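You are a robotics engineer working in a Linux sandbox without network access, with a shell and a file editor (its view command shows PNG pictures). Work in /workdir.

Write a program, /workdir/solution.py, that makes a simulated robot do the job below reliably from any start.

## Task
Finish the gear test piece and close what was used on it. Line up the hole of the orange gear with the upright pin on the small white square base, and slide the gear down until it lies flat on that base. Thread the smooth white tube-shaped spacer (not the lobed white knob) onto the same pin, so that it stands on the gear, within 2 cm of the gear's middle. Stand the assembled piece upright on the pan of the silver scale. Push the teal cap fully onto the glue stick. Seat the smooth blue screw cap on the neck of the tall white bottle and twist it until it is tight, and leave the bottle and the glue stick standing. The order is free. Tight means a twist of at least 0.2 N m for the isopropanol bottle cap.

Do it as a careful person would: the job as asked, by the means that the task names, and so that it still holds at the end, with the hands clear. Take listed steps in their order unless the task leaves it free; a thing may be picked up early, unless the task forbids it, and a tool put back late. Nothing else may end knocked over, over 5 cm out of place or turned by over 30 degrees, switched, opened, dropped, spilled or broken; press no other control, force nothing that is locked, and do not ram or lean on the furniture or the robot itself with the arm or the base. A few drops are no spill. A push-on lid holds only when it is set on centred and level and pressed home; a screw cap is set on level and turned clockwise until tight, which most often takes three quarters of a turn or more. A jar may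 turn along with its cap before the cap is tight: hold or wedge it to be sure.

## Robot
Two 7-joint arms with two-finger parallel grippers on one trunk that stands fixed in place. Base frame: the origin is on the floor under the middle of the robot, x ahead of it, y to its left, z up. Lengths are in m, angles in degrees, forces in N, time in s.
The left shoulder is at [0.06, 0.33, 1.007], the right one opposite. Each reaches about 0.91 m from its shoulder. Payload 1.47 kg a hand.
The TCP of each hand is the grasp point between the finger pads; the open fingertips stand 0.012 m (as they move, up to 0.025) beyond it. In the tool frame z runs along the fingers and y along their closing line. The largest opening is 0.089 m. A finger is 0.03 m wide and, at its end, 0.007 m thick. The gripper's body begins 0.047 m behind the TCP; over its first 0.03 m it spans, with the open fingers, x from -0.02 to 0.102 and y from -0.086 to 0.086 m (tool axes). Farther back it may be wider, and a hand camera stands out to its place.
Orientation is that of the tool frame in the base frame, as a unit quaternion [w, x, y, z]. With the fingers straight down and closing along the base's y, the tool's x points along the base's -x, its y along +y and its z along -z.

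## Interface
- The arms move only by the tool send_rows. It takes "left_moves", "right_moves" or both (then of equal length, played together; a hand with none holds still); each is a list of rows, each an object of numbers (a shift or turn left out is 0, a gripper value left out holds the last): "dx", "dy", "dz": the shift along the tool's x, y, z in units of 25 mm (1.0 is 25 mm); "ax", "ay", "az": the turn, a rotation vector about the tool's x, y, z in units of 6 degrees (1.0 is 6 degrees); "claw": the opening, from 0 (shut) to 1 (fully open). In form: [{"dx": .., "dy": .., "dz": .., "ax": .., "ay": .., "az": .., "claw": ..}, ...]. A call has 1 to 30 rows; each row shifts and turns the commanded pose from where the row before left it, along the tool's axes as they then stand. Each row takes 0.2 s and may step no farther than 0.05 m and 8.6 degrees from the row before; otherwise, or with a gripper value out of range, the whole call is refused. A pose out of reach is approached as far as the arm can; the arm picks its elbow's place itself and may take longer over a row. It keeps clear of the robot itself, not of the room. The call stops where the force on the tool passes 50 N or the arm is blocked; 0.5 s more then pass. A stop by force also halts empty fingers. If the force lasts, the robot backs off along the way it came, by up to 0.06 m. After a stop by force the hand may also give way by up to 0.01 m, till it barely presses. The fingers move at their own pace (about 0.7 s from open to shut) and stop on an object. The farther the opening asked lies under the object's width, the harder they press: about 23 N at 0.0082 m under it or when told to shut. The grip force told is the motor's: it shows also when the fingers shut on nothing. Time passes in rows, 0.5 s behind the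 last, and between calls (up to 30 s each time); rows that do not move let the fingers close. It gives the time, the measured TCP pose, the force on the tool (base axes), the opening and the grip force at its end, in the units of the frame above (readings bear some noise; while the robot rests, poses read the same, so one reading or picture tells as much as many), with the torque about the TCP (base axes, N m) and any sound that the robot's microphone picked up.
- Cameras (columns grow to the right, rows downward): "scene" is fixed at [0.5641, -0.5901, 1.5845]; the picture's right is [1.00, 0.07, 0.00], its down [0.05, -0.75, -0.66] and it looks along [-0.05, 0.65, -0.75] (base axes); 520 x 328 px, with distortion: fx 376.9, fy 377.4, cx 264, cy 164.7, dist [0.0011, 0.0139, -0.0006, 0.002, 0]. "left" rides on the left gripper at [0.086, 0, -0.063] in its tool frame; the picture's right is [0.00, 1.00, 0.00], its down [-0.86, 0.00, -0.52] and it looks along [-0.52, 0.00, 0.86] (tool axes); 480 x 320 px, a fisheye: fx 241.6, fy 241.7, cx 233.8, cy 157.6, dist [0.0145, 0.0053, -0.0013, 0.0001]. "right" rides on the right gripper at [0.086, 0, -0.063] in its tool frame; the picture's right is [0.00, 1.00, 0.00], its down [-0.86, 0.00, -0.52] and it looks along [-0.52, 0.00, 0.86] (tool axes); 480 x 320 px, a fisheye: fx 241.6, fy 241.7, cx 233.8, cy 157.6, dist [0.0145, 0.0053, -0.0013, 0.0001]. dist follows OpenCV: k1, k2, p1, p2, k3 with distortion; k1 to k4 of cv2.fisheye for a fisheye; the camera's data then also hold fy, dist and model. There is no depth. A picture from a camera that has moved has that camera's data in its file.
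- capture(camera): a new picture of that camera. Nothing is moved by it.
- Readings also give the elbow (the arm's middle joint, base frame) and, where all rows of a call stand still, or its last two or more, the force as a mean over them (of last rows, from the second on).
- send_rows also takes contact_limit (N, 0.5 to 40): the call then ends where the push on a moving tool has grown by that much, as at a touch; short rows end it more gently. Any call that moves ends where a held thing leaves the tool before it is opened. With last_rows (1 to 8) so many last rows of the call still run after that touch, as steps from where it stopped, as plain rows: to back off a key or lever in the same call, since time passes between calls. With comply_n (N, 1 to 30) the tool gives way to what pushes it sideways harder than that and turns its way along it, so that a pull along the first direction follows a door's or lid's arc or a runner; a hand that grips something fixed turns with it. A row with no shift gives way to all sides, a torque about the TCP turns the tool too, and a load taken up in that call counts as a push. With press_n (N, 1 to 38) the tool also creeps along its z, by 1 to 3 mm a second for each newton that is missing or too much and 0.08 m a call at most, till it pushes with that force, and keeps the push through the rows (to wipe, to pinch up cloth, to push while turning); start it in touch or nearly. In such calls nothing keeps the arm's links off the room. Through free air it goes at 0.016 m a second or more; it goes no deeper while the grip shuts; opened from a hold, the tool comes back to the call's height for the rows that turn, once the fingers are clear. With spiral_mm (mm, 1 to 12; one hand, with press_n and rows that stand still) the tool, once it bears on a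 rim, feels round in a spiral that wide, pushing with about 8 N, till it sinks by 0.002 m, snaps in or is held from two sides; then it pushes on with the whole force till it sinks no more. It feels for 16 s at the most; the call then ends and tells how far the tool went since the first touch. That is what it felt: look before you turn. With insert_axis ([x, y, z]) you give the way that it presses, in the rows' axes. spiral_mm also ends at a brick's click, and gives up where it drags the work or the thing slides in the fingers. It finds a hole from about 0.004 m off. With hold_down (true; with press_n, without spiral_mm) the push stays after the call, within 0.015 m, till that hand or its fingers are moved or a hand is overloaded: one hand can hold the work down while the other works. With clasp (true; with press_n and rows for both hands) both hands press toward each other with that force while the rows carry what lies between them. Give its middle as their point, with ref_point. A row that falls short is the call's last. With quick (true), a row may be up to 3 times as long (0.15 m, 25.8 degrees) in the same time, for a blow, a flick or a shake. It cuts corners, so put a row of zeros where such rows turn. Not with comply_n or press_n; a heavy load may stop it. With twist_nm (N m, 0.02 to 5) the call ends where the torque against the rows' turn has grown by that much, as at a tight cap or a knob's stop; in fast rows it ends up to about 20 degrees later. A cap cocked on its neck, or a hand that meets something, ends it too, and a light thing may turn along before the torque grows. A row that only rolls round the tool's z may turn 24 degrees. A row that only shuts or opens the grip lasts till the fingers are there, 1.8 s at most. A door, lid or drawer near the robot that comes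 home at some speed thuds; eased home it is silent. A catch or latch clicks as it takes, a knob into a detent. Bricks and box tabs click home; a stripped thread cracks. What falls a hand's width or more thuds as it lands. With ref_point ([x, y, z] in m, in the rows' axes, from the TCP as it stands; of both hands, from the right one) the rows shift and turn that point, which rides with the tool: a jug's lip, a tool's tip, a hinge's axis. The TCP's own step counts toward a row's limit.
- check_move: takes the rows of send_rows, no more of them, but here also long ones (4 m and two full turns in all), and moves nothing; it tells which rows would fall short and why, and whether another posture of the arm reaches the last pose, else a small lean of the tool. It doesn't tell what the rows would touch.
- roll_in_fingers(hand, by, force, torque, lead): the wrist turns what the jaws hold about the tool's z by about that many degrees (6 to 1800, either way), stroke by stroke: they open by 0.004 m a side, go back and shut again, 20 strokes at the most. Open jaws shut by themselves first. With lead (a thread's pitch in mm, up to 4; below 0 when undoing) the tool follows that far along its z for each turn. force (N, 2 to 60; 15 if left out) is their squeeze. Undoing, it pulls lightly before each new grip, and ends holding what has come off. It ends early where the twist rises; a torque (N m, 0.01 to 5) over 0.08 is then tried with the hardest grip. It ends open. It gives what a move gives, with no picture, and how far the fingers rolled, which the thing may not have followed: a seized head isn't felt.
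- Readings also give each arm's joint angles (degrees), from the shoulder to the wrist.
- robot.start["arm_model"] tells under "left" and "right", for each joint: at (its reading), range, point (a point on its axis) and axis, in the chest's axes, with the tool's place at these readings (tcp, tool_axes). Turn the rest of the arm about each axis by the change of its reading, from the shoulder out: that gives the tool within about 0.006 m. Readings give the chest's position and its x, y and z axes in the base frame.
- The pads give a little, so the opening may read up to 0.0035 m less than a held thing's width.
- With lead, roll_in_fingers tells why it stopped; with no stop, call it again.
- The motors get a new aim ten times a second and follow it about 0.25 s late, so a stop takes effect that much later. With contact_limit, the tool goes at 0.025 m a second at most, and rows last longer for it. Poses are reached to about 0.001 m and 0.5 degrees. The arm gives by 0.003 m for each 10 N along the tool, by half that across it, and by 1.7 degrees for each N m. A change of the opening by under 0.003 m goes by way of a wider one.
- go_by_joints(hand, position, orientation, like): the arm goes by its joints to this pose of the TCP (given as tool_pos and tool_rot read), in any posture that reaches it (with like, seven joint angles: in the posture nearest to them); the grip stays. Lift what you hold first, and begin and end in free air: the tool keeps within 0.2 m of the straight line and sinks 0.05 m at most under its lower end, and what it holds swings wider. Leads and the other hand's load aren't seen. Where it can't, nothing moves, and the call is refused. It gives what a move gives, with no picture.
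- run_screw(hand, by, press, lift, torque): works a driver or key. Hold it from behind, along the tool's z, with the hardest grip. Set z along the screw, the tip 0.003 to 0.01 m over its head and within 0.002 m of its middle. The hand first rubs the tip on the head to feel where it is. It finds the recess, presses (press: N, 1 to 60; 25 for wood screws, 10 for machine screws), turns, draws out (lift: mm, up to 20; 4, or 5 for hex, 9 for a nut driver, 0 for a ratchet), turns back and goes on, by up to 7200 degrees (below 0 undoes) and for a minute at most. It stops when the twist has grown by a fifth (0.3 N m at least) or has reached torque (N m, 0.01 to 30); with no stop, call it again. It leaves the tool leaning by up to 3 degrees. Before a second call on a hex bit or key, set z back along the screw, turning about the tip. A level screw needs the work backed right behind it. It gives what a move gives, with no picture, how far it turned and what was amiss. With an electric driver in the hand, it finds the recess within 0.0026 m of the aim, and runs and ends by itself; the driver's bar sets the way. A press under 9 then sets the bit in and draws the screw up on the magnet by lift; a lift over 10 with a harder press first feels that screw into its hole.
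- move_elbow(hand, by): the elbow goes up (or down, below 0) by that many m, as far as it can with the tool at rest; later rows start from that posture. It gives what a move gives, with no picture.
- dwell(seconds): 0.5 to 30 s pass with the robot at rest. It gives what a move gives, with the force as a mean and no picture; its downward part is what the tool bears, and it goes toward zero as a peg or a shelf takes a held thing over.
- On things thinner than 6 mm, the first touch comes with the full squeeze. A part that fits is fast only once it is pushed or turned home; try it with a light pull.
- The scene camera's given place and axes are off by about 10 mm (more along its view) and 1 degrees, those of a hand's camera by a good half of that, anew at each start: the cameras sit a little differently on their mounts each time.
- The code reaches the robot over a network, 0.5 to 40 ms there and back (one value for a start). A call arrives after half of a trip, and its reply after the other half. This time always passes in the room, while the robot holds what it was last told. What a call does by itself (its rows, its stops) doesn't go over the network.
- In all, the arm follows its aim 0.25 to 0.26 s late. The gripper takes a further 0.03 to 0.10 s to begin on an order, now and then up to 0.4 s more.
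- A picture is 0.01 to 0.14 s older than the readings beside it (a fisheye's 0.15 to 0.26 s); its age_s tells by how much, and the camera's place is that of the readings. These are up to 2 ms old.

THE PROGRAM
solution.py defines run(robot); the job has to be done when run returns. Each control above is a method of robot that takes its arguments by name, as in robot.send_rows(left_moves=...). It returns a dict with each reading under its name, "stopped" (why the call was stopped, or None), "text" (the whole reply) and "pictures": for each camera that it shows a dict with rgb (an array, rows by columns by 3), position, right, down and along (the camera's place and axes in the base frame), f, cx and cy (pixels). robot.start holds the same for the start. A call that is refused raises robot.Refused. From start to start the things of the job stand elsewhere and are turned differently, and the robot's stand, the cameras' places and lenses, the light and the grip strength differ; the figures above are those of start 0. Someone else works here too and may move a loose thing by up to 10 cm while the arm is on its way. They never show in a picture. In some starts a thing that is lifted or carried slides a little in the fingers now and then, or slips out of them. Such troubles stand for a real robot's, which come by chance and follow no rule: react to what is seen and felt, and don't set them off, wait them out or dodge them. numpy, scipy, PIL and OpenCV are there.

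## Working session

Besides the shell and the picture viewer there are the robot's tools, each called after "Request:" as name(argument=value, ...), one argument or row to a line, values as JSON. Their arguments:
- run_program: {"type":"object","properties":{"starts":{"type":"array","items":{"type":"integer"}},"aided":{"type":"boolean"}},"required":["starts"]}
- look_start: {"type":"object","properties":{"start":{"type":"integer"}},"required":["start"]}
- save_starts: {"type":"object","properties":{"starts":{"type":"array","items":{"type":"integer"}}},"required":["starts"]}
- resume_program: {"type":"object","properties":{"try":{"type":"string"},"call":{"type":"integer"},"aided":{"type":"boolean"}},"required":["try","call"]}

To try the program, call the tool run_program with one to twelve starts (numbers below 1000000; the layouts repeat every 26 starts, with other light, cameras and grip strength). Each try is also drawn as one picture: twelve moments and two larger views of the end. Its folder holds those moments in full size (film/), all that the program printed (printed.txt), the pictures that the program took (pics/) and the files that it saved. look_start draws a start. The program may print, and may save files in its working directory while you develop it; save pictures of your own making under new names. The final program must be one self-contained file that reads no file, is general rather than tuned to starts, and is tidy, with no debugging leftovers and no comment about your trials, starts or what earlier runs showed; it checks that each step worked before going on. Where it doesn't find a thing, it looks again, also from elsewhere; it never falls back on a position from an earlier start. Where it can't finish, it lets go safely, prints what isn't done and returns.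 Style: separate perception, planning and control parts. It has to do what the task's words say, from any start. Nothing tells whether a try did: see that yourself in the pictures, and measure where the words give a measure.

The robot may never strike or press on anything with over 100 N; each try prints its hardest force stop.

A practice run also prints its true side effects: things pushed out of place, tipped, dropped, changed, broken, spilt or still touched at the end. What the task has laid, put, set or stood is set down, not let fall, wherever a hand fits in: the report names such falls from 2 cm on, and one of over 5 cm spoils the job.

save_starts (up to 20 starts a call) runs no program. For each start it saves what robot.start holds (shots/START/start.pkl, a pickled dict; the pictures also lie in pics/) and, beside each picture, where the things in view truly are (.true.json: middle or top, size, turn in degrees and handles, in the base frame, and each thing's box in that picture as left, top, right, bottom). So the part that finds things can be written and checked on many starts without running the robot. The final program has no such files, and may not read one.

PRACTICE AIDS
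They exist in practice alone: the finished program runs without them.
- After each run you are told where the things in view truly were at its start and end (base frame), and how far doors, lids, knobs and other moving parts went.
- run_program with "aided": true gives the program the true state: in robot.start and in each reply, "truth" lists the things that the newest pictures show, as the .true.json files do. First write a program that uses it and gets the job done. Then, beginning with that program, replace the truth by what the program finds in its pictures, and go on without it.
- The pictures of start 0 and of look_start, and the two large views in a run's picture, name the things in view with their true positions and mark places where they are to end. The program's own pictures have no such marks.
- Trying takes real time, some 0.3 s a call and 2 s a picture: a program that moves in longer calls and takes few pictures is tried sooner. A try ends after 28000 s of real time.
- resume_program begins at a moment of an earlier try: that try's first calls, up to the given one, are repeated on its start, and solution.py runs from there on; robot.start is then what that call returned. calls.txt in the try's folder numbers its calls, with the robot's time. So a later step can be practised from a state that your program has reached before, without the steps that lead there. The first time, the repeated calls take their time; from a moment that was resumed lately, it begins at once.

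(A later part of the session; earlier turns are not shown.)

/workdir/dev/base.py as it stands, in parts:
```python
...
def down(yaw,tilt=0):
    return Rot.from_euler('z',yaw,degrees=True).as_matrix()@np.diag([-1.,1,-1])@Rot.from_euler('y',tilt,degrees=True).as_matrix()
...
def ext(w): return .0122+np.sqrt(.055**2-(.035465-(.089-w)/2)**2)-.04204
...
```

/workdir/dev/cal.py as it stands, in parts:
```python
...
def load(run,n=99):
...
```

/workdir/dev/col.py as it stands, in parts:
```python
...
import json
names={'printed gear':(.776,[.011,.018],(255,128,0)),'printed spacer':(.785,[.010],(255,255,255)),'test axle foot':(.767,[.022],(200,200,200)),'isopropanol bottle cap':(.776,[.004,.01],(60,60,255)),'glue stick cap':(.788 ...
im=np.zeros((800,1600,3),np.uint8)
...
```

View /workdir/view/a.png

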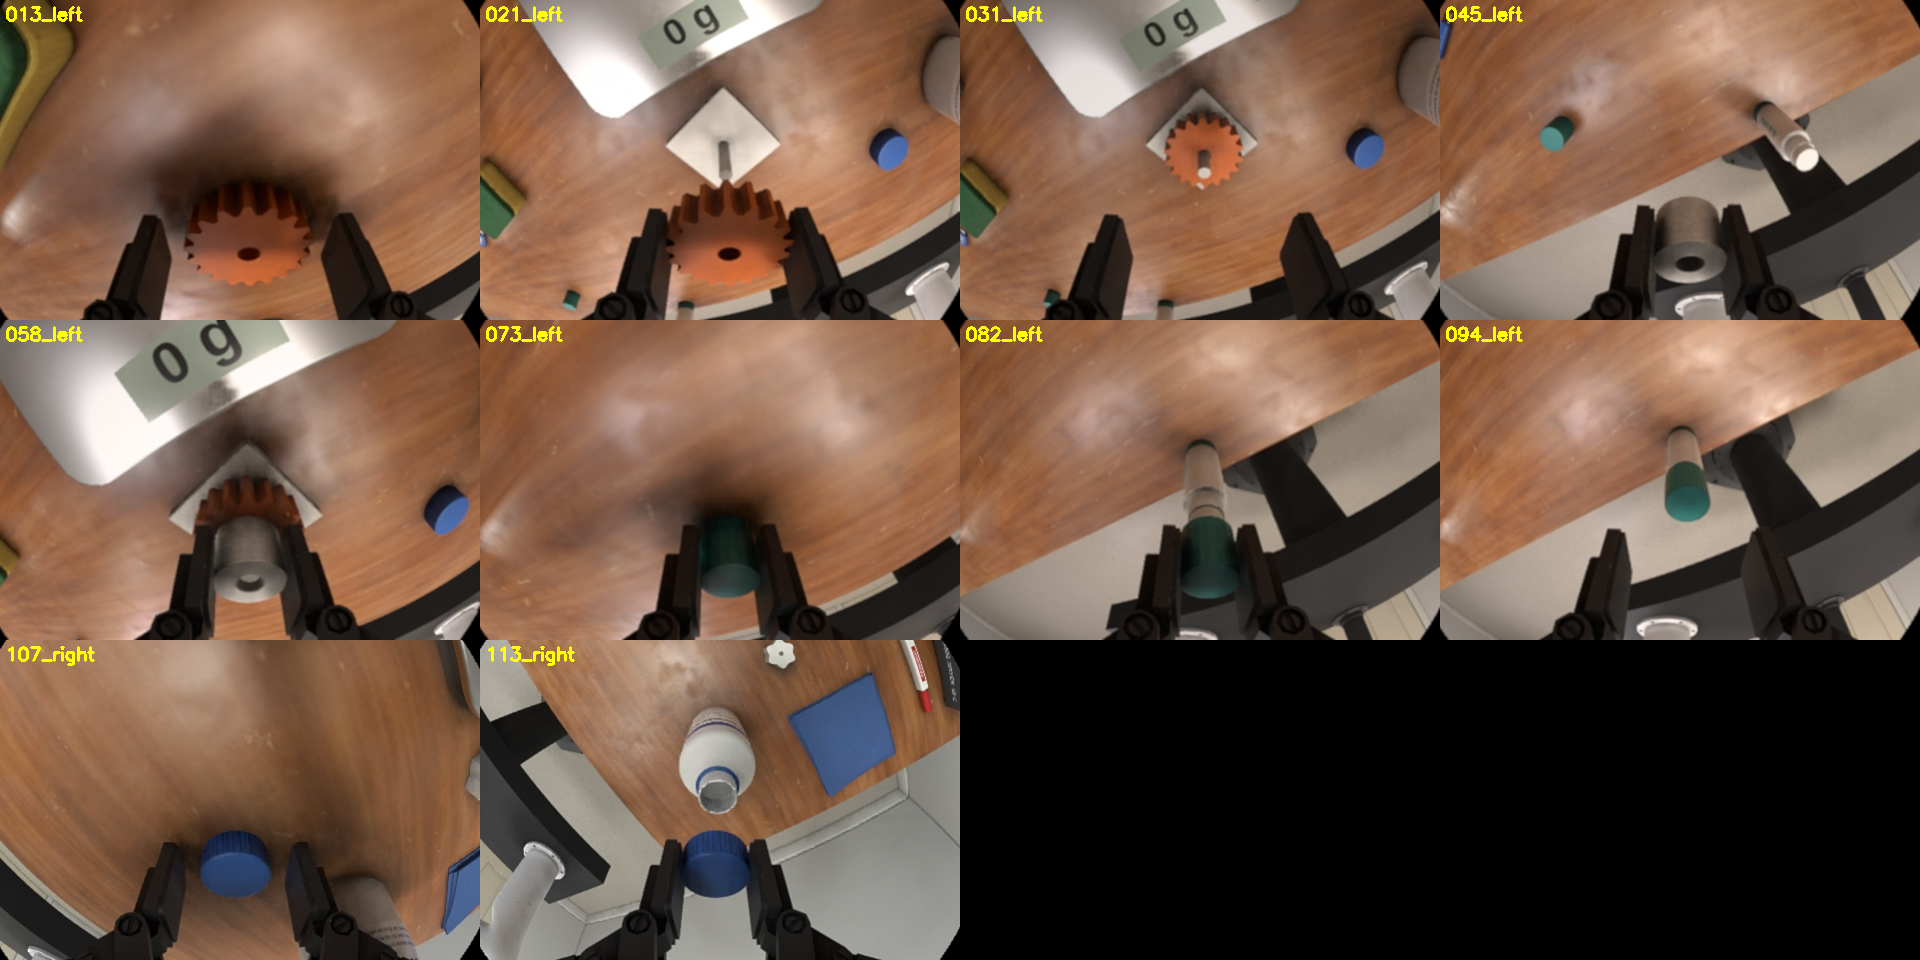

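```bash
mkdir -p /workdir/src && cd /workdir/src && cat > p0_head.py <<'EOF'
"""Finish the gear test piece, stand it on the scale, cap the glue stick and the bottle.

Perception finds the things in the hand cameras' pictures, planning chooses hands, grasps
and routes, control moves the arms, and the job strings the checked steps together.
Lengths are in m, angles in degrees, forces in N.
"""
from dataclasses import dataclass, replace
from functools import cached_property, lru_cache
from itertools import combinations, product

import cv2
import numpy as np
from scipy import ndimage
from scipy.optimize import least_squares
from scipy.spatial.transform import Rotation

# --------------------------------------------------------------------------------------
# Common ground: the things of the job and a little geometry
# --------------------------------------------------------------------------------------

HANDS = ("left", "right")
UP = np.array([0.0, 0.0, 1.0])
NOMINAL_BENCH_HEIGHT = 0.76


@dataclass(frozen=True)
class Shape:
    """A thing's size, and how wide it is and how far above its foot the fingers take it."""
    radius: float
    height: float
    grip_width: float = 0.0
    grip_above: float = 0.0


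SHAPES = {
    "gear": Shape(0.0265, 0.016, 0.053, 0.003),
    "spacer": Shape(0.015, 0.025, 0.030, 0.006),
    "axle": Shape(0.042, 0.045, 0.060, 0.0012),
    "glue cap": Shape(0.0125, 0.028, 0.025, 0.008),
    "glue stick": Shape(0.0125, 0.087, 0.025, 0.040),
    "bottle cap": Shape(0.017, 0.016, 0.034, 0.003),
    "bottle": Shape(0.035, 0.183, 0.029, 0.168),
    "scale": Shape(0.139, 0.018),
}
BASE_SIDE, BASE_HEIGHT = 0.060, 0.007
SCALE_SIDES = (0.22, 0.17)

# Each part's carrier, and the height of the part's foot over the carrier's when it is home.
SEATS = {
    "gear": ("axle", BASE_HEIGHT),
    "spacer": ("axle", BASE_HEIGHT + SHAPES["gear"].height),
    "glue cap": ("glue stick", 0.068),
    "bottle cap": ("bottle", 0.172),
}


class Trouble(Exception):
    """A step did not go as planned and may be tried again."""


@dataclass(frozen=True)
class Place:
    """Where a thing stands: the middle of its foot, and its turn about the vertical."""
    foot: np.ndarray
    yaw: float = 0.0


@dataclass(frozen=True)
class Pose:
    """A tool pose with level jaws: fingers down, turned by yaw, tilted towards the camera."""
    point: np.ndarray
    yaw: float
    tilt: float = 0.0

    @cached_property
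    def axes(self):
        return Rotation.from_euler("ZY", [self.yaw, 180.0 + self.tilt], degrees=True).as_matrix()

    def shifted(self, shift):
        return replace(self, point=self.point + shift)

    def at_height(self, height):
        return self.shifted(UP * (height - self.point[2]))

    def towards(self, other, share):
        return Pose(self.point + share * (other.point - self.point),
                    self.yaw + share * (other.yaw - self.yaw),
                    self.tilt + share * (other.tilt - self.tilt))


def unit(vectors):
    return vectors / np.maximum(np.linalg.norm(vectors, axis=-1, keepdims=True), 1e-12)


def heading(angle):
    """The level unit vectors at these angles from the base's x."""
    angle = np.radians(angle)
    return np.stack([np.cos(angle), np.sin(angle), np.zeros_like(angle)], -1)


def level_distance(a, b):
    return np.linalg.norm((a - b)[..., :2], axis=-1)


def other_hand(hand):
    return HANDS[1 - HANDS.index(hand)]


EOF
cat > p2_plan.py <<'EOF'
# --------------------------------------------------------------------------------------
# Planning: reach, clearance, grasps, routes and free spots
# --------------------------------------------------------------------------------------

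SHOULDERS = {"left": np.array([0.06, 0.33, 1.007]), "right": np.array([0.06, -0.33, 1.007])}
ARM_LENGTH, WRIST_LENGTH, WRIST_OFFSET = 0.649, 0.247, 0.076
SPIN_RANGE = (35.0, 325.0)
FULL_OPENING = 0.089
FINGER_PLAY = 0.018
LOOK_BACK, LOOK_ABOVE = 0.04, 0.035
CLUTTER_HEIGHT = 0.038
SAFE_CLEARANCE, AMPLE_CLEARANCE = 0.006, 0.03
HOLD_HEIGHT, HOLD_TILT, HOLD_SHORT, HOLD_RUN_IN = 0.105, -65.0, 0.008, 0.07


def fingertip_length(opening):
    """How far the fingertips stand beyond the TCP; they swing forward as they shut."""
    return np.sqrt(0.055 ** 2 - (opening / 2 - 0.009) ** 2) - 0.0298


def wide_opening(name):
    return min(SHAPES[name].grip_width + FINGER_PLAY, FULL_OPENING)


def box_points(*spans):
    ticks = [np.linspace(low, high, int(abs(high - low) / 0.02) + 2) for low, high in spans]
    return np.array(list(product(*ticks)))


@lru_cache
def hand_points(opening):
    """Points in the tool frame that fill the hand, its camera and the wrist."""
    jaw, tip, knuckle = opening / 2, fingertip_length(opening), 0.053 + 0.37 * opening
    finger = np.vstack([box_points((-0.016, 0.016), (jaw, jaw + 0.007), (tip - 0.012, tip)),
                        box_points((-0.016, 0.016), (jaw, jaw + 0.014), (-0.03, tip - 0.012)),
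                        box_points((-0.018, 0.018), (jaw, knuckle), (-0.065, -0.038))])
    rings = [radius * heading(np.arange(0, 360, 15.0)) - UP * back
             for radius, back in ((0.052, 0.165), (0.06, 0.19), (0.11, 0.21))]
    return np.vstack([finger, finger * [1, -1, 1], *rings,
                      box_points((-0.022, 0.028), (-0.053, 0.053), (-0.07, -0.047)),
                      box_points((-0.036, 0.036), (-0.05, 0.05), (-0.15, -0.09)),
                      box_points((-0.057, -0.04), (-0.017, 0.017), (-0.12, -0.075)),
                      box_points((0.045, 0.11), (-0.015, 0.015), (-0.11, -0.05))])


def azimuth(hand, point):
    away = point - SHOULDERS[hand]
    return np.degrees(np.arctan2(away[1], away[0]))


def spin(hand, pose):
    """The wrist's turn: 180 with the camera on the side away from the shoulder."""
    return (pose.yaw - azimuth(hand, pose.point)) % 360


def unwound(hand, pose):
    """The same pose with the yaw counted so that no turn crosses the wrist's stop."""
    return replace(pose, yaw=azimuth(hand, pose.point) + spin(hand, pose))


def spare_reach(hand, pose):
    """How much farther the arm could stretch, or fold, at this pose."""
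    along = pose.axes[:, 2]
    inward = SHOULDERS[hand] - (pose.point - WRIST_LENGTH * along)
    stretch = np.linalg.norm(inward - WRIST_OFFSET * unit(inward - (inward @ along) * along))
    return min(ARM_LENGTH - stretch, stretch - 0.13)


def reaches(hand, pose, spare=0.008):
    return SPIN_RANGE[0] <= spin(hand, pose) <= SPIN_RANGE[1] and spare_reach(hand, pose) > spare


def parking_pose(hand):
    side = 1 if hand == "left" else -1
    return Pose(SHOULDERS[hand] + [0.25, side * 0.22, 0.10], 180.0)


def survey_poses(hand):
    """Views all over the hand's half of the bench, turned and tilted for the calibration."""
    side = 1 if hand == "left" else -1
    tour = ((0.44, 0.18, 1.07, 40, 0), (0.46, 0.36, 1.03, 90, 0), (0.50, 0.16, 1.03, 120, 10),
            (0.40, 0.20, 1.07, 170, 15), (0.52, 0.15, 1.05, 175, 30), (0.44, 0.38, 1.05, 200, 20),
            (0.45, 0.22, 1.03, 265, 0))
    return [Pose(np.array([x, side * y, z]), side * yaw, tilt) for x, y, z, yaw, tilt in tour]


def grasp_pose(name, foot, yaw, tilt=0.0):
    """The pose at which the shut fingers hold the thing, clear of what it stands on."""
    shape, lean = SHAPES[name], np.sin(np.radians(tilt))
    tip = foot + UP * (shape.grip_above + 0.016 * abs(lean)) - 0.02 * lean * heading(yaw)
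    pose = Pose(tip, yaw, tilt)
    return pose.shifted(-fingertip_length(shape.grip_width) * pose.axes[:, 2])


def look_pose(pose, top, below):
    """A pose over and behind this one that clears a top by what hangs below the TCP."""
    return pose.at_height(top + LOOK_ABOVE + below).shifted(LOOK_BACK * heading(pose.yaw))


@dataclass(frozen=True)
class Load:
    """What a hand holds, and where its foot is in the tool frame."""
    name: str
    foot: np.ndarray
    tilt: float
    turn: float

    def pose_for(self, foot, yaw):
        pose = Pose(foot, yaw, self.tilt)
        return pose.shifted(-pose.axes @ self.foot)

    @property
    def below(self):
        return self.pose_for(np.zeros(3), 0.0).point[2]

    @property
    def points(self):
        rim = SHAPES[self.name].radius * heading(np.arange(0, 360, 30.0))
        return self.foot + rim @ Pose(UP, 0.0, self.tilt).axes


def planned_load(name, place, grasp):
    return Load(name, (place.foot - grasp.point) @ grasp.axes, grasp.tilt, place.yaw - grasp.yaw)


class Planner:
    """Chooses poses and routes from what is known of the bench and the things on it."""

    def __init__(self, bench, places):
        self.bench = bench
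        self.places = places

    def top(self, name):
        return self.places[name].foot[2] + SHAPES[name].height

    def room(self, points, ignore=()):
        """Each point's distance from the things and the clutter."""
        height = points[..., 2] - self.bench.height
        room = np.maximum(self.bench.clutter_distance(points), height - CLUTTER_HEIGHT)
        room = np.maximum(room, SAFE_CLEARANCE)
        for name, place in self.places.items():
            if name in ignore:
                continue
            if name == "scale":
                local = (points - place.foot) @ heading(place.yaw + np.array([0.0, 90.0])).T
                aside = np.max(np.abs(local) - np.array(SCALE_SIDES) / 2, axis=-1)
            else:
                aside = level_distance(points, place.foot) - SHAPES[name].radius
            room = np.minimum(room, np.maximum(aside, points[..., 2] - self.top(name)))
        return room

    def clearance(self, poses, opening, load=None, ignore=()):
        points = hand_points(round(opening, 3))
        if load:
            points = np.vstack([points, load.points])
        cloud = np.concatenate([pose.point + points @ pose.axes.T for pose in poses])
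        return min(self.room(cloud, ignore).min(), AMPLE_CLEARANCE)

    def best(self, hand, options, opening, load, ignore):
        """Of (work pose, look pose) pairs, the one in reach with the most room, or None."""
        rated = []
        for work, look in options:
            above = work.at_height(look.point[2])
            if not all(reaches(hand, pose) for pose in (work, above, look)):
                continue
            poses = (work, work.towards(above, 0.5), above, look)
            room = self.clearance(poses, opening, load, ignore)
            if room >= SAFE_CLEARANCE:
                awkward = 4e-5 * abs(spin(hand, work) - 180) + 1e-3 * abs(work.tilt)
                rated.append((room - awkward, work, look))
        return max(rated, key=lambda option: option[0])[1:] if rated else None

    def group(self, name):
        """The thing and the parts that sit on it."""
        return [name] + [part for part, (carrier, _) in SEATS.items()
                         if carrier == name and part in self.places
                         and self.places[part].foot[2] > self.places[name].foot[2] + 0.004
                         and level_distance(self.places[part].foot, self.places[name].foot) < 0.01]

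    def grasp(self, hand, name, tilts=(0.0,)):
        """The best (grasp pose, look pose) for picking the thing up, or None."""
        place, opening = self.places[name], wide_opening(name)
        yaws = place.yaw + np.arange(0, 360, 90.0 if name == "axle" else 10.0)
        grasps = [grasp_pose(name, place.foot, yaw, tilt) for yaw in yaws for tilt in tilts]
        below = fingertip_length(opening)
        options = [(grasp, look_pose(grasp, self.top(name), below)) for grasp in grasps]
        return self.best(hand, options, opening, None, self.group(name))

    def delivery(self, hand, load, foot, top, ignore):
        """The best (pose, look pose) for bringing the load's foot to this point, or None."""
        poses = [load.pose_for(foot, yaw) for yaw in np.arange(0, 360, 10.0)]
        options = [(pose, look_pose(pose, top, load.below)) for pose in poses]
        return self.best(hand, options, wide_opening(load.name), None, ignore)

    def seating(self, hand, load):
        carrier, height = SEATS[load.name]
        seat = self.places[carrier].foot + UP * height
        return self.delivery(hand, load, seat, self.top(carrier), self.group(carrier) + [load.name])

    def weighing(self, hand, load):
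        pan = self.places["scale"].foot + UP * SHAPES["scale"].height
        return self.delivery(hand, load, pan, pan[2], ["scale"] + self.group_or_none(load.name))

    def group_or_none(self, name):
        return self.group(name) if name in self.places else []

    def one_handed(self, name, deliver, tilts=(0.0,), hands=HANDS):
        """A (hand, tilt) with which one hand can both pick the thing and deliver it."""
        place = self.places[name]
        nearest = sorted(hands, key=lambda hand: level_distance(place.foot, SHOULDERS[hand]))
        for tilt, hand in product(tilts, nearest):
            plan = self.grasp(hand, name, (tilt,))
            if plan and deliver(hand, planned_load(name, place, plan[0])):
                return hand, tilt
        return None

    def holds(self, hand):
        """Side grasps on the bottle's body as (pose, run-in pose), the roomiest first."""
        foot, rated = self.places["bottle"].foot, []
        for swing in (30, 45, 60, 75, 90, -30, -45, -60, -75, -90):
            yaw = azimuth(hand, foot) + swing
            hold = Pose(foot + UP * HOLD_HEIGHT - HOLD_SHORT * heading(yaw), yaw, HOLD_TILT)
            run_in = hold.shifted(-HOLD_RUN_IN * heading(yaw))
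            room = self.clearance((hold, run_in), FULL_OPENING, ignore=self.group("bottle"))
            behind = hold.point - 0.3 * heading(yaw)
            crowding = max(0.0, 0.4 - level_distance(behind, SHOULDERS[other_hand(hand)]))
            if spare_reach(hand, hold) > 0.004 and room >= SAFE_CLEARANCE:
                rated.append((room - 2e-4 * abs(abs(swing) - 45) - 0.2 * crowding, hold, run_in))
        return [option[1:] for option in sorted(rated, key=lambda option: -option[0])]

    def free_spot(self, name, hands):
        """The nearest roomy spot on the bench that these hands reach with ease, or None."""
        foot, shape, own = self.places[name].foot, SHAPES[name], self.group(name)
        spots = self.bench.spots(shape.radius + 0.03)
        spots = spots[self.room(spots, own) > shape.radius + 0.025]
        spots = spots[self.room(spots + UP * 0.07, own + ["scale"]) >= AMPLE_CLEARANCE]
        for tall, distance in (("bottle", 0.17), ("glue stick", 0.10)):
            if tall != name and tall in self.places:
                spots = spots[level_distance(spots, self.places[tall].foot) > distance]
        for spot in spots[np.argsort(level_distance(spots, foot))]:
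            over = Pose(spot + UP * (shape.height + 0.05), 0.0)
            if all(spare_reach(hand, over) > 0.035 for hand in hands):
                return spot
        return None

    def route(self, hand, start, goal, opening, load=None, lowest=0.0):
        """Waypoints from start to goal: up, across as low as is clear, and down."""
        start, goal = unwound(hand, start), unwound(hand, goal)
        floor = max(lowest, start.point[2], goal.point[2])
        aside = np.cross(UP, unit((goal.point - start.point) * [1, 1, 0]))
        options = product((0.0, 0.02, 0.04, 0.07, 0.10, 0.14, 0.18, 0.22, 0.26),
                          (0.0, 0.06, -0.06, 0.12, -0.12, 0.2, -0.2))
        fallback = None
        for rise, detour in sorted(options, key=lambda option: 3 * option[0] + abs(option[1])):
            first, last = start.at_height(floor + rise), goal.at_height(floor + rise)
            via = first.towards(last, 0.5).shifted(detour * aside)
            if detour and not (spare_reach(hand, via) > 0.01 and self.bench.is_under(via.point)):
                continue
            count = int(max(level_distance(first.point, via.point) / 0.015,
                            abs(via.yaw - first.yaw) / 8)) + 2
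            poses = [a.towards(b, share) for a, b in ((first, via), (via, last))
                     for share in np.linspace(0, 1, count)]
            room = self.clearance(poses, opening, load)
            if room >= 0.012:
                return [first, via, last, goal]
            if fallback is None or room > fallback[0]:
                fallback = (room, [first, via, last, goal])
        return fallback[1]


EOF
python3 - <<'EOF'
import sys; sys.path.insert(0,'/workdir/dev')
from base import *
exec(open('/workdir/src/p0_head.py').read()); exec(open('/workdir/src/p2_plan.py').read())
print(np.abs(Pose(UP,33.,20.).axes-down(33,20)).max(), fingertip_length(.03),ext(.03),fingertip_length(.089), len(hand_points(.05)))
EOF
```

```text
1.1102230246251565e-16 0.02487174773134658 0.02483557750037945 0.01220892762258994 574
```

```bash
cd /workdir/src && cat > p3_ctrl.py <<'EOF'
# --------------------------------------------------------------------------------------
# Control: rows for the arms, gentle contact, the fingers and the cameras
# --------------------------------------------------------------------------------------

ROW_SHIFT, ROW_TURN, ROWS_PER_CALL = 0.025, 6.0, 29
STILL = {"dx": 0.0}
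TOUCH = 4.0


class Arms:
    """Moves the hands through poses and reads them back."""

    def __init__(self, robot):
        self.robot = robot
        self.readings = robot.start
        self.corrections = {}
        for hand in HANDS:
            self.align(hand, robot.start["pictures"][hand])

    def call(self, control, **arguments):
        try:
            reply = getattr(self.robot, control)(**arguments)
        except self.robot.Refused as refusal:
            raise Trouble(f"{control} was refused: {refusal}") from refusal
        if "left_tool_pos" in reply:
            self.readings = reply
        return reply

    def read_frame(self, hand):
        turn = Rotation.from_quat(np.roll(self.readings[f"{hand}_tool_rot"], -1))
        return np.array(self.readings[f"{hand}_tool_pos"]), turn.as_matrix()

    def align(self, hand, picture):
        """Count the tool's pose from now on in the frame in which the pictures are placed."""
        point, axes = self.read_frame(hand)
        seen_point, seen_axes = tool_frame_of(picture)
        self.corrections[hand] = (seen_point - point, seen_axes @ axes.T)

    def frame(self, hand):
        (point, axes), (shift, turn) = self.read_frame(hand), self.corrections[hand]
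        return point + shift, turn @ axes

    def pose(self, hand):
        point, axes = self.frame(hand)
        yaw, tilt = np.degrees(np.arctan2([-axes[0, 1], axes[2, 0]], [axes[1, 1], -axes[2, 2]]))
        return unwound(hand, Pose(point, yaw, tilt))

    def opening(self, hand):
        return self.readings[f"{hand}_width"]

    def picture(self, hand):
        self.call("dwell", seconds=0.5)
        picture = self.call("capture", camera=hand)["pictures"][hand]
        self.align(hand, picture)
        return picture

    def rows(self, hand, waypoints, step=0.035):
        point, axes = self.frame(hand)
        start, rows = self.pose(hand), []
        for goal in (unwound(hand, waypoint) for waypoint in waypoints):
            turn = np.hypot(goal.yaw - start.yaw, goal.tilt - start.tilt)
            count = int(max(np.linalg.norm(goal.point - start.point) / step, turn / 7.5)) + 1
            for pose in (start.towards(goal, (k + 1) / count) for k in range(count)):
                shift = (pose.point - point) @ axes / ROW_SHIFT
                roll = Rotation.from_matrix(axes.T @ pose.axes).as_rotvec(degrees=True) / ROW_TURN
                rows.append(dict(zip(("dx", "dy", "dz", "ax", "ay", "az"),
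                                     map(float, (*shift, *roll)))))
                point, axes = pose.point, pose.axes
            start = goal
        return rows

    def play(self, rows_by_hand, **options):
        """Send the rows of one or both hands; returns why they were stopped, or None."""
        count = max(map(len, rows_by_hand.values()))
        for first in range(0, count, ROWS_PER_CALL):
            size = min(ROWS_PER_CALL, count - first) + 1
            moves = {f"{hand}_moves": (rows[first:first + size - 1] + [STILL] * size)[:size]
                     for hand, rows in rows_by_hand.items()}
            stopped = self.call("send_rows", **moves, **options)["stopped"]
            if stopped:
                return stopped
        return None

    def move(self, routes, step=0.035):
        """Take each hand along its waypoints through free air."""
        stopped = self.play({hand: self.rows(hand, route, step) for hand, route in routes.items()})
        if stopped:
            raise Trouble(f"the move was stopped: {stopped}")
        for hand, route in routes.items():
            if np.linalg.norm(self.pose(hand).point - route[-1].point) > 0.01:
                raise Trouble(f"the {hand} hand fell short of its aim")

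    def can_follow(self, hand, route):
        rows = self.rows(hand, route, step=0.2)
        merged = self.call("check_move", **{f"{hand}_moves": rows[:30]})
        return len(rows) <= 30 and not any("fall short" in key for key in merged)

    def settle(self, hand, pose):
        """Work off the last millimetre that a move leaves."""
        for _ in range(5):
            error = pose.point - self.pose(hand).point
            if np.linalg.norm(error[:2]) < 0.0004 and abs(error[2]) < 0.0007:
                return
            self.move({hand: [pose.shifted(-0.2 * error)]})

    def feel_towards(self, hand, pose):
        """Go slowly until the pose or a touch; returns how far the hand stays short of it."""
        stopped = self.play({hand: self.rows(hand, [pose], 0.003)}, contact_limit=TOUCH)
        return np.linalg.norm(self.pose(hand).point - pose.point) if stopped else 0.0

    def press(self, hand, force, **options):
        """Push along the fingers for a moment; returns the sounds that were heard."""
        self.play({hand: [STILL] * 10}, press_n=force, **options)
        return str(self.readings.get("heard", ""))

    def set_opening(self, hand, opening):
        self.call("send_rows", **{f"{hand}_moves": [{"claw": float(opening / FULL_OPENING)}]})

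    def holds(self, hand, width):
        return abs(self.opening(hand) - width) < 0.004 and self.readings[f"{hand}_finger_force"] > 5

    def twist(self, hand):
        """The clockwise torque about the vertical that the hand puts on what it holds."""
        samples = [self.call("dwell", seconds=0.5)[f"{hand}_wrist_torque"][2] for _ in range(4)]
        return np.mean(samples)


EOF
cat > p4_job.py <<'EOF'
# --------------------------------------------------------------------------------------
# The job: every step is looked at beforehand, checked afterwards and tried again if need be
# --------------------------------------------------------------------------------------

ATTEMPTS = 6
TILTS = (0.0, 12.0, -12.0, 22.0, -22.0)
GLUE_CAP_PUSH, THREAD_PUSH = 11.0, 6.0
TIGHT_ENOUGH, TWIST_AIM = 0.26, 0.32


class Job:
    def __init__(self, robot):
        self.robot = robot
        self.arms = Arms(robot)
        self.eyes = Eyes()
        self.places = {}
        self.planner = None
        self.loads = dict.fromkeys(HANDS)
        self.holder = None

    # ---- looking ----

    def view(self, hand):
        return self.eyes.view(hand, self.arms.picture(hand), self.arms.opening(hand))

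    def survey(self):
        views = [self.eyes.view(hand, self.robot.start["pictures"][hand], FULL_OPENING)
                 for hand in HANDS]
        for poses in zip(*map(survey_poses, HANDS)):
            self.arms.move({hand: [pose] for hand, pose in zip(HANDS, poses)})
            views += [self.view(hand) for hand in HANDS]
        self.places.update(self.eyes.survey(views))
        self.planner = Planner(self.eyes.bench, self.places)

    def observe(self, hand, name):
        """Measure the thing from where the hand is; returns the view, or None if it has gone."""
        view = self.view(hand)
        place = self.eyes.locate(name, self.places[name], [view], self.planner.group(name))
        if place is None:
            return None
        self.put(name, place)
        return view

    def put(self, name, place):
        """Note a thing's new place, and that of the parts on it."""
        shift = place.foot - self.places[name].foot
        for part in self.planner.group(name)[1:]:
            self.places[part] = Place(self.places[part].foot + shift)
        self.places[name] = place

    def search(self, hand, name):
        self.put(name, self.eyes.search(name))

    # ---- moving ----

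    def travel(self, hand, goal):
        load = self.loads[hand]
        lowest = 0.0 if load else self.eyes.bench.height + 0.135
        route = self.planner.route(hand, self.arms.pose(hand), goal, self.arms.opening(hand),
                                   load, lowest)
        self.arms.move({hand: route})

    def park(self, hand):
        if np.linalg.norm(self.arms.pose(hand).point - parking_pose(hand).point) > 0.02:
            self.travel(hand, parking_pose(hand))

    def rise(self, hand, height):
        pose = self.arms.pose(hand)
        if pose.point[2] < height:
            self.arms.move({hand: [pose.at_height(height)]}, step=0.02)

    def approach(self, hand, name, plan):
        """Go and look at the thing until it is where the plan expects it."""
        for _ in range(4):
            poses, expected = plan(), self.places[name]
            if poses is None:
                raise Trouble(f"the {hand} hand cannot get at the {name}")
            self.travel(hand, poses[1])
            view = self.observe(hand, name)
            if view is None:
                self.search(hand, name)
            elif level_distance(self.places[name].foot, expected.foot) < 0.006:
                return poses[0], view
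        raise Trouble(f"the {name} is not where it was seen")

    # ---- picking up and putting down ----

    def pick(self, hand, name, tilt):
        arms, shape = self.arms, SHAPES[name]
        self.park(other_hand(hand))
        arms.set_opening(hand, wide_opening(name))
        grasp, _ = self.approach(hand, name, lambda: self.planner.grasp(hand, name, (tilt,)))
        place, yaw = self.places[name], grasp.yaw
        if name == "axle":
            yaw += (place.yaw - yaw + 45) % 90 - 45
        grasp = grasp_pose(name, place.foot, yaw, tilt)
        hover = grasp.at_height(self.planner.top(name) + 0.035)
        arms.move({hand: [grasp.at_height(arms.pose(hand).point[2]), hover]})
        if not self.observe(hand, name) or level_distance(self.places[name].foot, place.foot) > 0.004:
            raise Trouble(f"the {name} has been moved")
        if arms.feel_towards(hand, grasp) > 0.003:
            raise Trouble(f"the fingers met something at the {name}")
        arms.settle(hand, grasp)
        arms.set_opening(hand, 0.0)
        if not arms.holds(hand, shape.grip_width):
            arms.set_opening(hand, wide_opening(name))
            raise Trouble(f"the fingers missed the {name}")
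        load = planned_load(name, place, arms.pose(hand))
        parts = self.planner.group(name)
        self.carried = {part: self.places.pop(part).foot - place.foot for part in parts}
        self.loads[hand] = replace(load, foot=load.foot * [1, 0, 1])
        self.view(hand)

    def release(self, hand):
        """Open the fingers, note where the load now stands and lift the hand clear of it."""
        load, pose = self.loads[hand], self.arms.pose(hand)
        self.arms.set_opening(hand, wide_opening(load.name))
        self.loads[hand] = None
        foot = pose.point + pose.axes @ load.foot
        for part, offset in self.carried.items():
            self.places[part] = Place(foot + offset, pose.yaw + load.turn)
        top = max(self.planner.top(part) for part in self.carried)
        self.rise(hand, top + 0.035)
        return top

    def set_down(self, hand, pose):
        self.arms.move({hand: [pose.at_height(self.arms.pose(hand).point[2]),
                               pose.shifted(UP * 0.012)]}, step=0.02)
        if self.arms.feel_towards(hand, pose.shifted(-UP * 0.006)) > 0.012:
            raise Trouble(f"the {self.loads[hand].name} met something on its way down")
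        self.release(hand)

    def relocate(self, name, hands):
        """Move a thing to a roomy spot that these hands reach."""
        place = self.places[name]
        nearest = sorted(HANDS, key=lambda hand: level_distance(place.foot, SHOULDERS[hand]))
        for tilt, hand in product(TILTS, nearest):
            spot = self.planner.free_spot(name, {hand, *hands})
            if spot is not None and self.planner.grasp(hand, name, (tilt,)):
                self.pick(hand, name, tilt)
                return self.put_aside(hand, spot)
        raise Trouble(f"no hand can get at the {name}")

    def put_aside(self, hand, spot):
        load = self.loads[hand]
        plan = self.planner.delivery(hand, load, spot, spot[2], ())
        if plan is None:
            raise Trouble(f"no room to put the {load.name} down")
        self.travel(hand, plan[0].shifted(UP * 0.015))
        self.set_down(hand, plan[0])

    def fetch(self, name, deliver, tilts=(0.0,)):
        """Get the thing into a hand that can deliver it, moving it nearer first if need be."""
        for hand in HANDS:
            if self.loads[hand]:
                return hand
        if not self.planner.one_handed(name, deliver, tilts):
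            self.relocate(name, HANDS)
        choice = self.planner.one_handed(name, deliver, tilts)
        if not choice:
            raise Trouble(f"no hand can deliver the {name}")
        self.pick(choice[0], name, choice[1])
        return choice[0]

    # ---- the steps ----

    def line_up(self, hand):
        """Bring the load just over its carrier; returns the pose at which it will be home."""
        carrier, height = SEATS[self.loads[hand].name]
        pose, view = self.approach(hand, carrier, lambda: self.planner.seating(hand, self.loads[hand]))
        load = self.loads[hand] = self.eyes.in_hand(self.loads[hand], view)
        home = load.pose_for(self.places[carrier].foot + UP * height, pose.yaw)
        hover = home.shifted(UP * (SHAPES[carrier].height - height + 0.005))
        self.arms.move({hand: [home.at_height(self.arms.pose(hand).point[2]), hover]}, step=0.015)
        self.arms.settle(hand, hover)
        self.view(hand)
        return home

    def gap(self, hand, home):
        return self.arms.pose(hand).point[2] - home.point[2]

    def confirm(self, hand, name):
        pose = self.arms.pose(hand)
        self.arms.move({hand: [look_pose(pose, self.planner.top(name), 0.022)]})
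        if not self.observe(hand, name):
            raise Trouble(f"the {name} is not where it was put")

    def thread_on_pin(self, name):
        hand = self.fetch(name, self.planner.seating)
        home = self.line_up(hand)
        self.arms.feel_towards(hand, home.shifted(-UP * 0.004))
        if self.gap(hand, home) > 0.004:
            self.arms.press(hand, 5.0, spiral_mm=3.0)
        if self.gap(hand, home) > 0.004:
            raise Trouble(f"the {name} did not go down the pin")
        self.release(hand)
        self.confirm(hand, name)

    def weigh_piece(self):
        hand = self.fetch("axle", self.planner.weighing, TILTS)
        plan = self.planner.weighing(hand, self.loads[hand])
        self.travel(hand, plan[0].shifted(UP * 0.015))
        self.view(hand)
        self.set_down(hand, plan[0])
        self.view(hand)

    def cap_glue_stick(self):
        hand = self.fetch("glue cap", self.planner.seating)
        home = self.line_up(hand)
        self.arms.feel_towards(hand, home)
        if self.gap(hand, home) > 0.016:
            raise Trouble("the glue cap met the stick's top")
        self.arms.press(hand, 5.0)
        heard = self.arms.press(hand, GLUE_CAP_PUSH)
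        if self.gap(hand, home) > 0.002 and not heard:
            raise Trouble("the glue cap did not go home")
        self.release(hand)
        self.confirm(hand, "glue cap")

    def hold_bottle(self, hand):
        arms = self.arms
        arms.set_opening(hand, FULL_OPENING)
        for hold, run_in in self.planner.holds(hand):
            above = run_in.shifted(-0.03 * heading(hold.yaw)).at_height(hold.point[2] + 0.08)
            route = [above.at_height(above.point[2] + 0.05), above, run_in]
            if arms.can_follow(hand, route + [hold]):
                break
        else:
            raise Trouble("no hand can hold the bottle")
        arms.move({hand: route})
        self.holder = (hand, route[::-1])
        self.view(hand)
        if arms.feel_towards(hand, hold) > 0.004:
            raise Trouble("the fingers met the bottle")
        arms.set_opening(hand, 0.0)
        if not arms.holds(hand, 2 * SHAPES["bottle"].radius):
            raise Trouble("the fingers missed the bottle")

    def free_bottle(self):
        if self.holder:
            (hand, route), self.holder = self.holder, None
            self.arms.set_opening(hand, FULL_OPENING)
            self.arms.move({hand: route + [parking_pose(hand)]}, step=0.025)

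    def tighten(self, hand):
        arms, axis = self.arms, self.places["bottle"].foot
        for _ in range(6):
            start = arms.pose(hand)
            stroke = min(spin(hand, start) - SPIN_RANGE[0], 200.0)
            offset = Rotation.from_euler("z", -np.linspace(0, stroke, 21)[1:, None], degrees=True)
            route = [Pose(axis + point, start.yaw - stroke * (k + 1) / 20)
                     for k, point in enumerate(offset.apply(start.point - axis))]
            stopped = arms.play({hand: arms.rows(hand, route)}, press_n=THREAD_PUSH, twist_nm=TWIST_AIM)
            if stopped and abs(arms.twist(hand)) > TIGHT_ENOUGH:
                return
            pose = arms.pose(hand)
            arms.set_opening(hand, SHAPES["bottle cap"].grip_width + 0.012)
            fresh = Pose(axis, azimuth(hand, axis) + 300.0).at_height(pose.point[2])
            arms.move({hand: [fresh]})
            arms.settle(hand, fresh)
            arms.set_opening(hand, 0.0)
            self.loads[hand] = replace(self.loads[hand], foot=self.loads[hand].foot * [0, 0, 1])
        raise Trouble("the bottle cap does not get tight")

    def cap_bottle(self):
        def deliver(hand, load):
            return self.planner.seating(hand, load) and self.planner.holds(other_hand(hand))

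        trial = Load("bottle cap", UP * 0.027, 0.0, 0.0)
        if not any(deliver(hand, trial) for hand in HANDS):
            self.relocate("bottle", HANDS)
        hand = self.fetch("bottle cap", deliver)
        self.approach(hand, "bottle", lambda: self.planner.seating(hand, self.loads[hand]))
        self.hold_bottle(other_hand(hand))
        home = self.line_up(hand)
        self.arms.feel_towards(hand, home.shifted(-UP * 0.002))
        if self.gap(hand, home) > 0.006:
            raise Trouble("the bottle cap did not seat")
        self.tighten(hand)
        self.release(hand)
        self.free_bottle()
        self.confirm(hand, "bottle cap")

    def recover(self):
        self.free_bottle()
        for hand in HANDS:
            load = self.loads[hand]
            if load and not self.arms.holds(hand, SHAPES[load.name].grip_width):
                self.view(hand)
                self.release(hand)
                self.view(hand)
                for part in self.carried:
                    self.places[part] = self.eyes.search(part)
            self.rise(hand, self.arms.pose(hand).point[2] + 0.03)

    def run(self):
        self.survey()
        steps = (("gear on the pin", lambda: self.thread_on_pin("gear")),
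                 ("spacer on the pin", lambda: self.thread_on_pin("spacer")),
                 ("piece on the scale", self.weigh_piece),
                 ("cap on the glue stick", self.cap_glue_stick),
                 ("cap tight on the bottle", self.cap_bottle))
        for title, step in steps:
            for _ in range(ATTEMPTS):
                try:
                    step()
                    break
                except Trouble as trouble:
                    print(f"{title}: {trouble}")
                    self.recover()
            else:
                print(f"Not done: {title}")
                break
        for hand in HANDS:
            self.park(hand)


def run(robot):
    Job(robot).run()
EOF
cat > p1_stub.py <<'EOF'
CAMERA_IN_TOOL = np.array([0.0862, 0.0, -0.063])
CAMERA_AXES = Rotation.from_euler("YZ", [-31.14, 90.0], degrees=True).as_matrix()
def tool_frame_of(picture):
    axes = Rotation.from_matrix(np.array([picture[k] for k in ("right","down","along")]).T).as_matrix() @ CAMERA_AXES.T
    return np.array(picture["position"]) - axes @ CAMERA_IN_TOOL, axes
TN={'printed gear':'gear','printed spacer':'spacer','printed test axle':'axle','glue stick':'glue stick','glue stick cap':'glue cap','isopropanol bottle':'bottle','isopropanol bottle cap':'bottle cap','kitchen scale pan':'scale'}
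class StubBench:
    height=.76
    def __init__(s,pan): s.pan=pan
    def clutter_distance(s,p):
        return np.min([level_distance(p,s.pan+[x,y,0])-r for x,y,r in((-.098,-.13,.02),(-.108,.29,.05),(-.133,.44,.03),(-.123,.62,.06),(.022,.47,.1))],axis=0)
    def spots(s,m): return np.array([(s.pan[0]+x,s.pan[1]+y,.76) for x in np.arange(-.42+m,-.1,.01) for y in np.arange(-.25,.6,.01)])
    def is_under(s,p): return p[0]>s.pan[0]-.40
def tplace(n):
    t=TRUE[n]
    if n=='scale': return Place(np.array(t['top'])-[.018,0,.018],0.)
    return Place(np.r_[t['centre'][:2],t['foot_top_z'][0]],t['yaw'])
class Eyes:
    def view(s,hand,pic,opening): return (hand,pic)
    def survey(s,views):
        s.bench=StubBench(np.array(TRUE['scale']['top'])); return {n:tplace(n) for n in SHAPES}
    def locate(s,name,guess,views,group):
        p=tplace(name); return p if np.linalg.norm(p.foot-guess.foot)<.015 else None
    def search(s,name):
        ROBOT[0].capture(camera='scene'); return tplace(name)
    def in_hand(s,load,view):
        p,R=tool_frame_of(view[1]); f=(tplace(load.name).foot-p)@R
        note('in hand',load.name,(f-load.foot)*1e3,TRUE[load.name]['tilt'],loud=np.linalg.norm(f-load.foot)>.002)
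        return replace(load,foot=f*[1,0,1])
EOF
cat > dev_wrap.py <<'EOF'

# ---- development wrapper
import pickle as _pk, traceback as _tb, sys as _sys
np.set_printoptions(precision=2,suppress=True,linewidth=200)
TN={'printed gear':'gear','printed spacer':'spacer','printed test axle':'axle','glue stick':'glue stick','glue stick cap':'glue cap','isopropanol bottle':'bottle','isopropanol bottle cap':'bottle cap','kitchen scale pan':'scale'}
TRUE={}; ROBOT=[]; LOG=[]; NOTES=[]
def note(*a,loud=False):
    NOTES.append('   # '+' '.join(map(str,a)))
    if loud: print(len(LOG),*a)
def _truth(r):
    t=r.get('truth') or []
    for x in (t if isinstance(t,list) else t['things']):
        if x['name'] in TN: TRUE[TN[x['name']]]=x
class _Spy:
    def __init__(s,r): s.r=r; s.start=r.start; s.Refused=r.Refused; _truth(r.start)
    def __getattr__(s,n):
        def f(**k):
            fr=_sys._getframe(1); st=[]
            while fr: st.append(fr.f_code.co_name); fr=fr.f_back
            st=[x for x in st[::-1] if x not in('call','play','<lambda>','<listcomp>','<module>')]; st=st[st.index('_main')+2:] if '_main' in st else st
            r=getattr(s.r,n)(**k); _truth(r); LOG.append((n,k,r,st))
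            hs=[h for h in HANDS if h+'_moves' in k]
            line=f"{len(LOG)} {n} {'/'.join(st)} "+str({a:b for a,b in k.items() if 'moves' not in a} or '')
            if n=='send_rows':
                for h in hs: line+=f" | {h[0]} t{r['clock']} {r[h+'_tool_pos']} F{r[h+'_force']} Tz{r[h+'_wrist_torque'][2]} w{r[h+'_width']} j7 {r[h+'_joint angles'][6]}"
                line+=f" {r.get('heard') or ''} {r['stopped'] or ''}"
            if n=='check_move': line+=r['text'][:300]
            if n!='dwell' or 'twist' in st: NOTES.append(line+(str([r[h+'_wrist_torque'] for h in HANDS]) if n=='dwell' else ''))
            return r
        return f
_real=run
def _main(r): _real(r)
def run(robot):
    spy=_Spy(robot); ROBOT.append(spy)
    try: _main(spy)
    except Exception: print(_tb.format_exc()[-900:])
    finally:
        _pk.dump((robot.start,LOG),open('log.pkl','wb')); open('notes.txt','w').write('\n'.join(NOTES)+'\n')
EOF
cat p0_head.py p1_stub.py p2_plan.py p3_ctrl.py p4_job.py dev_wrap.py > ../solution.py; cd ..; python3 -c "
exec(open('solution.py').read()); print(CAMERA_AXES.T)"; df -h /workdir | tail -1
```

```text
[[ 0.    1.    0.  ]
 [-0.86  0.   -0.52]
 [-0.52  0.    0.86]]
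/dev/vda        252G  1.6G   80G   2% /
```

Request:
run_program(
  starts=[0,5],
  aided=true,
)

```text
start 0: the program ran to its end; ended at 100 s after 92 calls; force stops 0; side effects: none; picture: runs/011_start0/film.png
truly, at the start (base frame, m): printed gear middle [0.572, 0.132, 0.768], turned 91.0 degrees; test axle foot top [0.624, -0.076, 0.767], turned -74.0 degrees; printed spacer middle [0.447, 0.176, 0.772], turned 162.0 degrees; printed test axle middle [0.624, -0.076, 0.782], turned -74.0 degrees; kitchen scale pan top [0.808, -0.1, 0.778], turned -90.0 degrees; glue stick middle [0.413, 0.102, 0.803], turned 135.0 degrees; isopropanol bottle middle [0.587, -0.285, 0.851], turned 164.0 degrees; glue stick cap middle [0.5, 0.28, 0.774], turned -90.0 degrees; isopropanol bottle cap middle [0.55, -0.2, 0.768], turned -90.0 degrees
truly, at the end (base frame, m): printed gear middle [0.625, -0.076, 0.776], turned 99.0 degrees; test axle foot top [0.624, -0.076, 0.767], turned -74.0 degrees; printed spacer middle [0.625, -0.075, 0.796], turned -131.0 degrees; printed test axle middle [0.624, -0.076, 0.782], turned -74.0 degrees; kitchen scale pan top [0.808, -0.1, 0.778], turned -90.0 degrees; glue stick middle [0.413, 0.102, 0.803], turned 135.0 degrees; isopropanol bottle middle [0.587, -0.285, 0.851], turned 164.0 degrees; kitchen scale tare button middle [0.704, -0.155, 0.779], slid to -0.0 (shut 0.0, open 0.002); isopropanol bottle cap middle [0.55, -0.2, 0.768], turned -90.0 degrees; printed knob middle [0.71, -0.23, 0.772], turned 12.0 degrees; kitchen scale middle [0.79, -0.1, 0.769], turned -90.0 degrees; sponge middle [0.7, 0.19, 0.776]; slipped failed print middle [0.81, 0.112, 0.774], turned -90.0 degrees; scrap tray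 middle [0.85, 0.13, 0.777], turned 0.0 degrees; torn failed print middle [0.85, 0.148, 0.773], turned -78.0 degrees
truly, parts that move: kitchen scale tare button slides from 0 (shut) to 2 (open) mm: -0 at the start, -0 to -0 on the way, -0 at the end
piece on the scale: the left hand fell short of its aim
the above exception, another exception occurred:

Traceback (most recent call last):
  File "solution.py", line 888, in run
    try: _main(spy)
         ~~~~~^^^^^
  File "solution.py", line 885, in _main
    def _main(r): _real(r)
                  ~~~~~^^^
  File "solution.py", line 853, in run
    Job(robot).run()
    ~~~~~~~~~~~~~~^^
  File "solution.py", line 844, in run
    self.recover()
    ~~~~~~~~~~~~^^
  File "solution.py", line 828, in recover
    self.rise(hand, self.arms.pose(hand).point[2] + 0.03)
    ~~~~~~~~~^^^^^^^^^^^^^^^^^^^^^^^^^^^^^^^^^^^^^^^^^^^^
  File "solution.py", line 604, in rise
    self.arms.move({hand: [pose.at_height(height)]}, step=0.02)
    ~~~~~~~~~~~~~~^^^^^^^^^^^^^^^^^^^^^^^^^^^^^^^^^^^^^^^^^^^^^
  File "solution.py", line 498, in move
    raise Trouble(f"the {hand} hand fell short of its aim")
<run_path>.Trouble: the left hand fell short of its aim

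start 5: the program ran to its end; ended at 160 s after 132 calls; force stops 0; side effects: none; picture: runs/011_start5/film.png
truly, at the start (base frame, m): printed gear middle [0.357, -0.059, 0.768], turned 46.0 degrees; test axle foot top [0.363, 0.187, 0.767], turned 150.0 degrees; printed spacer middle [0.336, 0.017, 0.772], turned 40.0 degrees; printed test axle middle [0.363, 0.187, 0.782], turned 150.0 degrees; kitchen scale pan top [0.708, -0.1, 0.778], turned -90.0 degrees; glue stick middle [0.443, 0.156, 0.803], turned -55.0 degrees; isopropanol bottle middle [0.384, -0.254, 0.851], turned -177.0 degrees; isopropanol bottle cap middle [0.45, -0.2, 0.768], turned -90.0 degrees; glue stick cap middle [0.4, 0.28, 0.774], turned -90.0 degrees; kitchen scale tare button middle [0.604, -0.155, 0.779], slid to -0.0 (shut 0.0, open 0.002); printed knob middle [0.61, -0.23, 0.772], turned 12.0 degrees; sponge middle [0.6, 0.19, 0.776]
truly, at the end (base frame, m): printed gear middle [0.691, -0.1, 0.794], turned -110.0 degrees; test axle foot top [0.692, -0.1, 0.785], turned 20.0 degrees; printed spacer middle [0.692, -0.099, 0.814], turned -100.0 degrees; printed test axle middle [0.692, -0.1, 0.8], turned 20.0 degrees; kitchen scale pan top [0.708, -0.1, 0.778], turned -90.0 degrees; glue stick middle [0.443, 0.156, 0.803], turned -55.0 degrees; isopropanol bottle middle [0.384, -0.254, 0.851], turned -177.0 degrees; kitchen scale middle [0.69, -0.1, 0.769], turned -90.0 degrees; kitchen scale tare button middle [0.604, -0.155, 0.779], slid to -0.0 (shut 0.0, open 0.002); printed knob middle [0.61, -0.23, 0.772], turned 12.0 degrees; printed bracket middle [0.865, -0.13, 0.78], turned -56.0 degrees; printed gear middle [0.86, -0.05, 0.768], turned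 -73.0 degrees; printed bracket middle [0.855, -0.21, 0.78], turned -39.0 degrees; slipped failed print middle [0.71, 0.112, 0.774], turned -90.0 degrees; stringy failed print middle [0.79, 0.112, 0.772], turned -66.0 degrees; scrap tray middle [0.75, 0.13, 0.777], turned 0.0 degrees
truly, parts that move: kitchen scale tare button slides from 0 (shut) to 2 (open) mm: -0 at the start, -0 to -0 on the way, -0 at the end
cap on the glue stick: the right hand fell short of its aim
he above exception, another exception occurred:

Traceback (most recent call last):
  File "solution.py", line 888, in run
    try: _main(spy)
         ~~~~~^^^^^
  File "solution.py", line 885, in _main
    def _main(r): _real(r)
                  ~~~~~^^^
  File "solution.py", line 853, in run
    Job(robot).run()
    ~~~~~~~~~~~~~~^^
  File "solution.py", line 844, in run
    self.recover()
    ~~~~~~~~~~~~^^
  File "solution.py", line 828, in recover
    self.rise(hand, self.arms.pose(hand).point[2] + 0.03)
    ~~~~~~~~~^^^^^^^^^^^^^^^^^^^^^^^^^^^^^^^^^^^^^^^^^^^^
  File "solution.py", line 604, in rise
    self.arms.move({hand: [pose.at_height(height)]}, step=0.02)
    ~~~~~~~~~~~~~~^^^^^^^^^^^^^^^^^^^^^^^^^^^^^^^^^^^^^^^^^^^^^
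  File "solution.py", line 498, in move
    raise Trouble(f"the {hand} hand fell short of its aim")
<run_path>.Trouble: the right hand fell short of its aim
```

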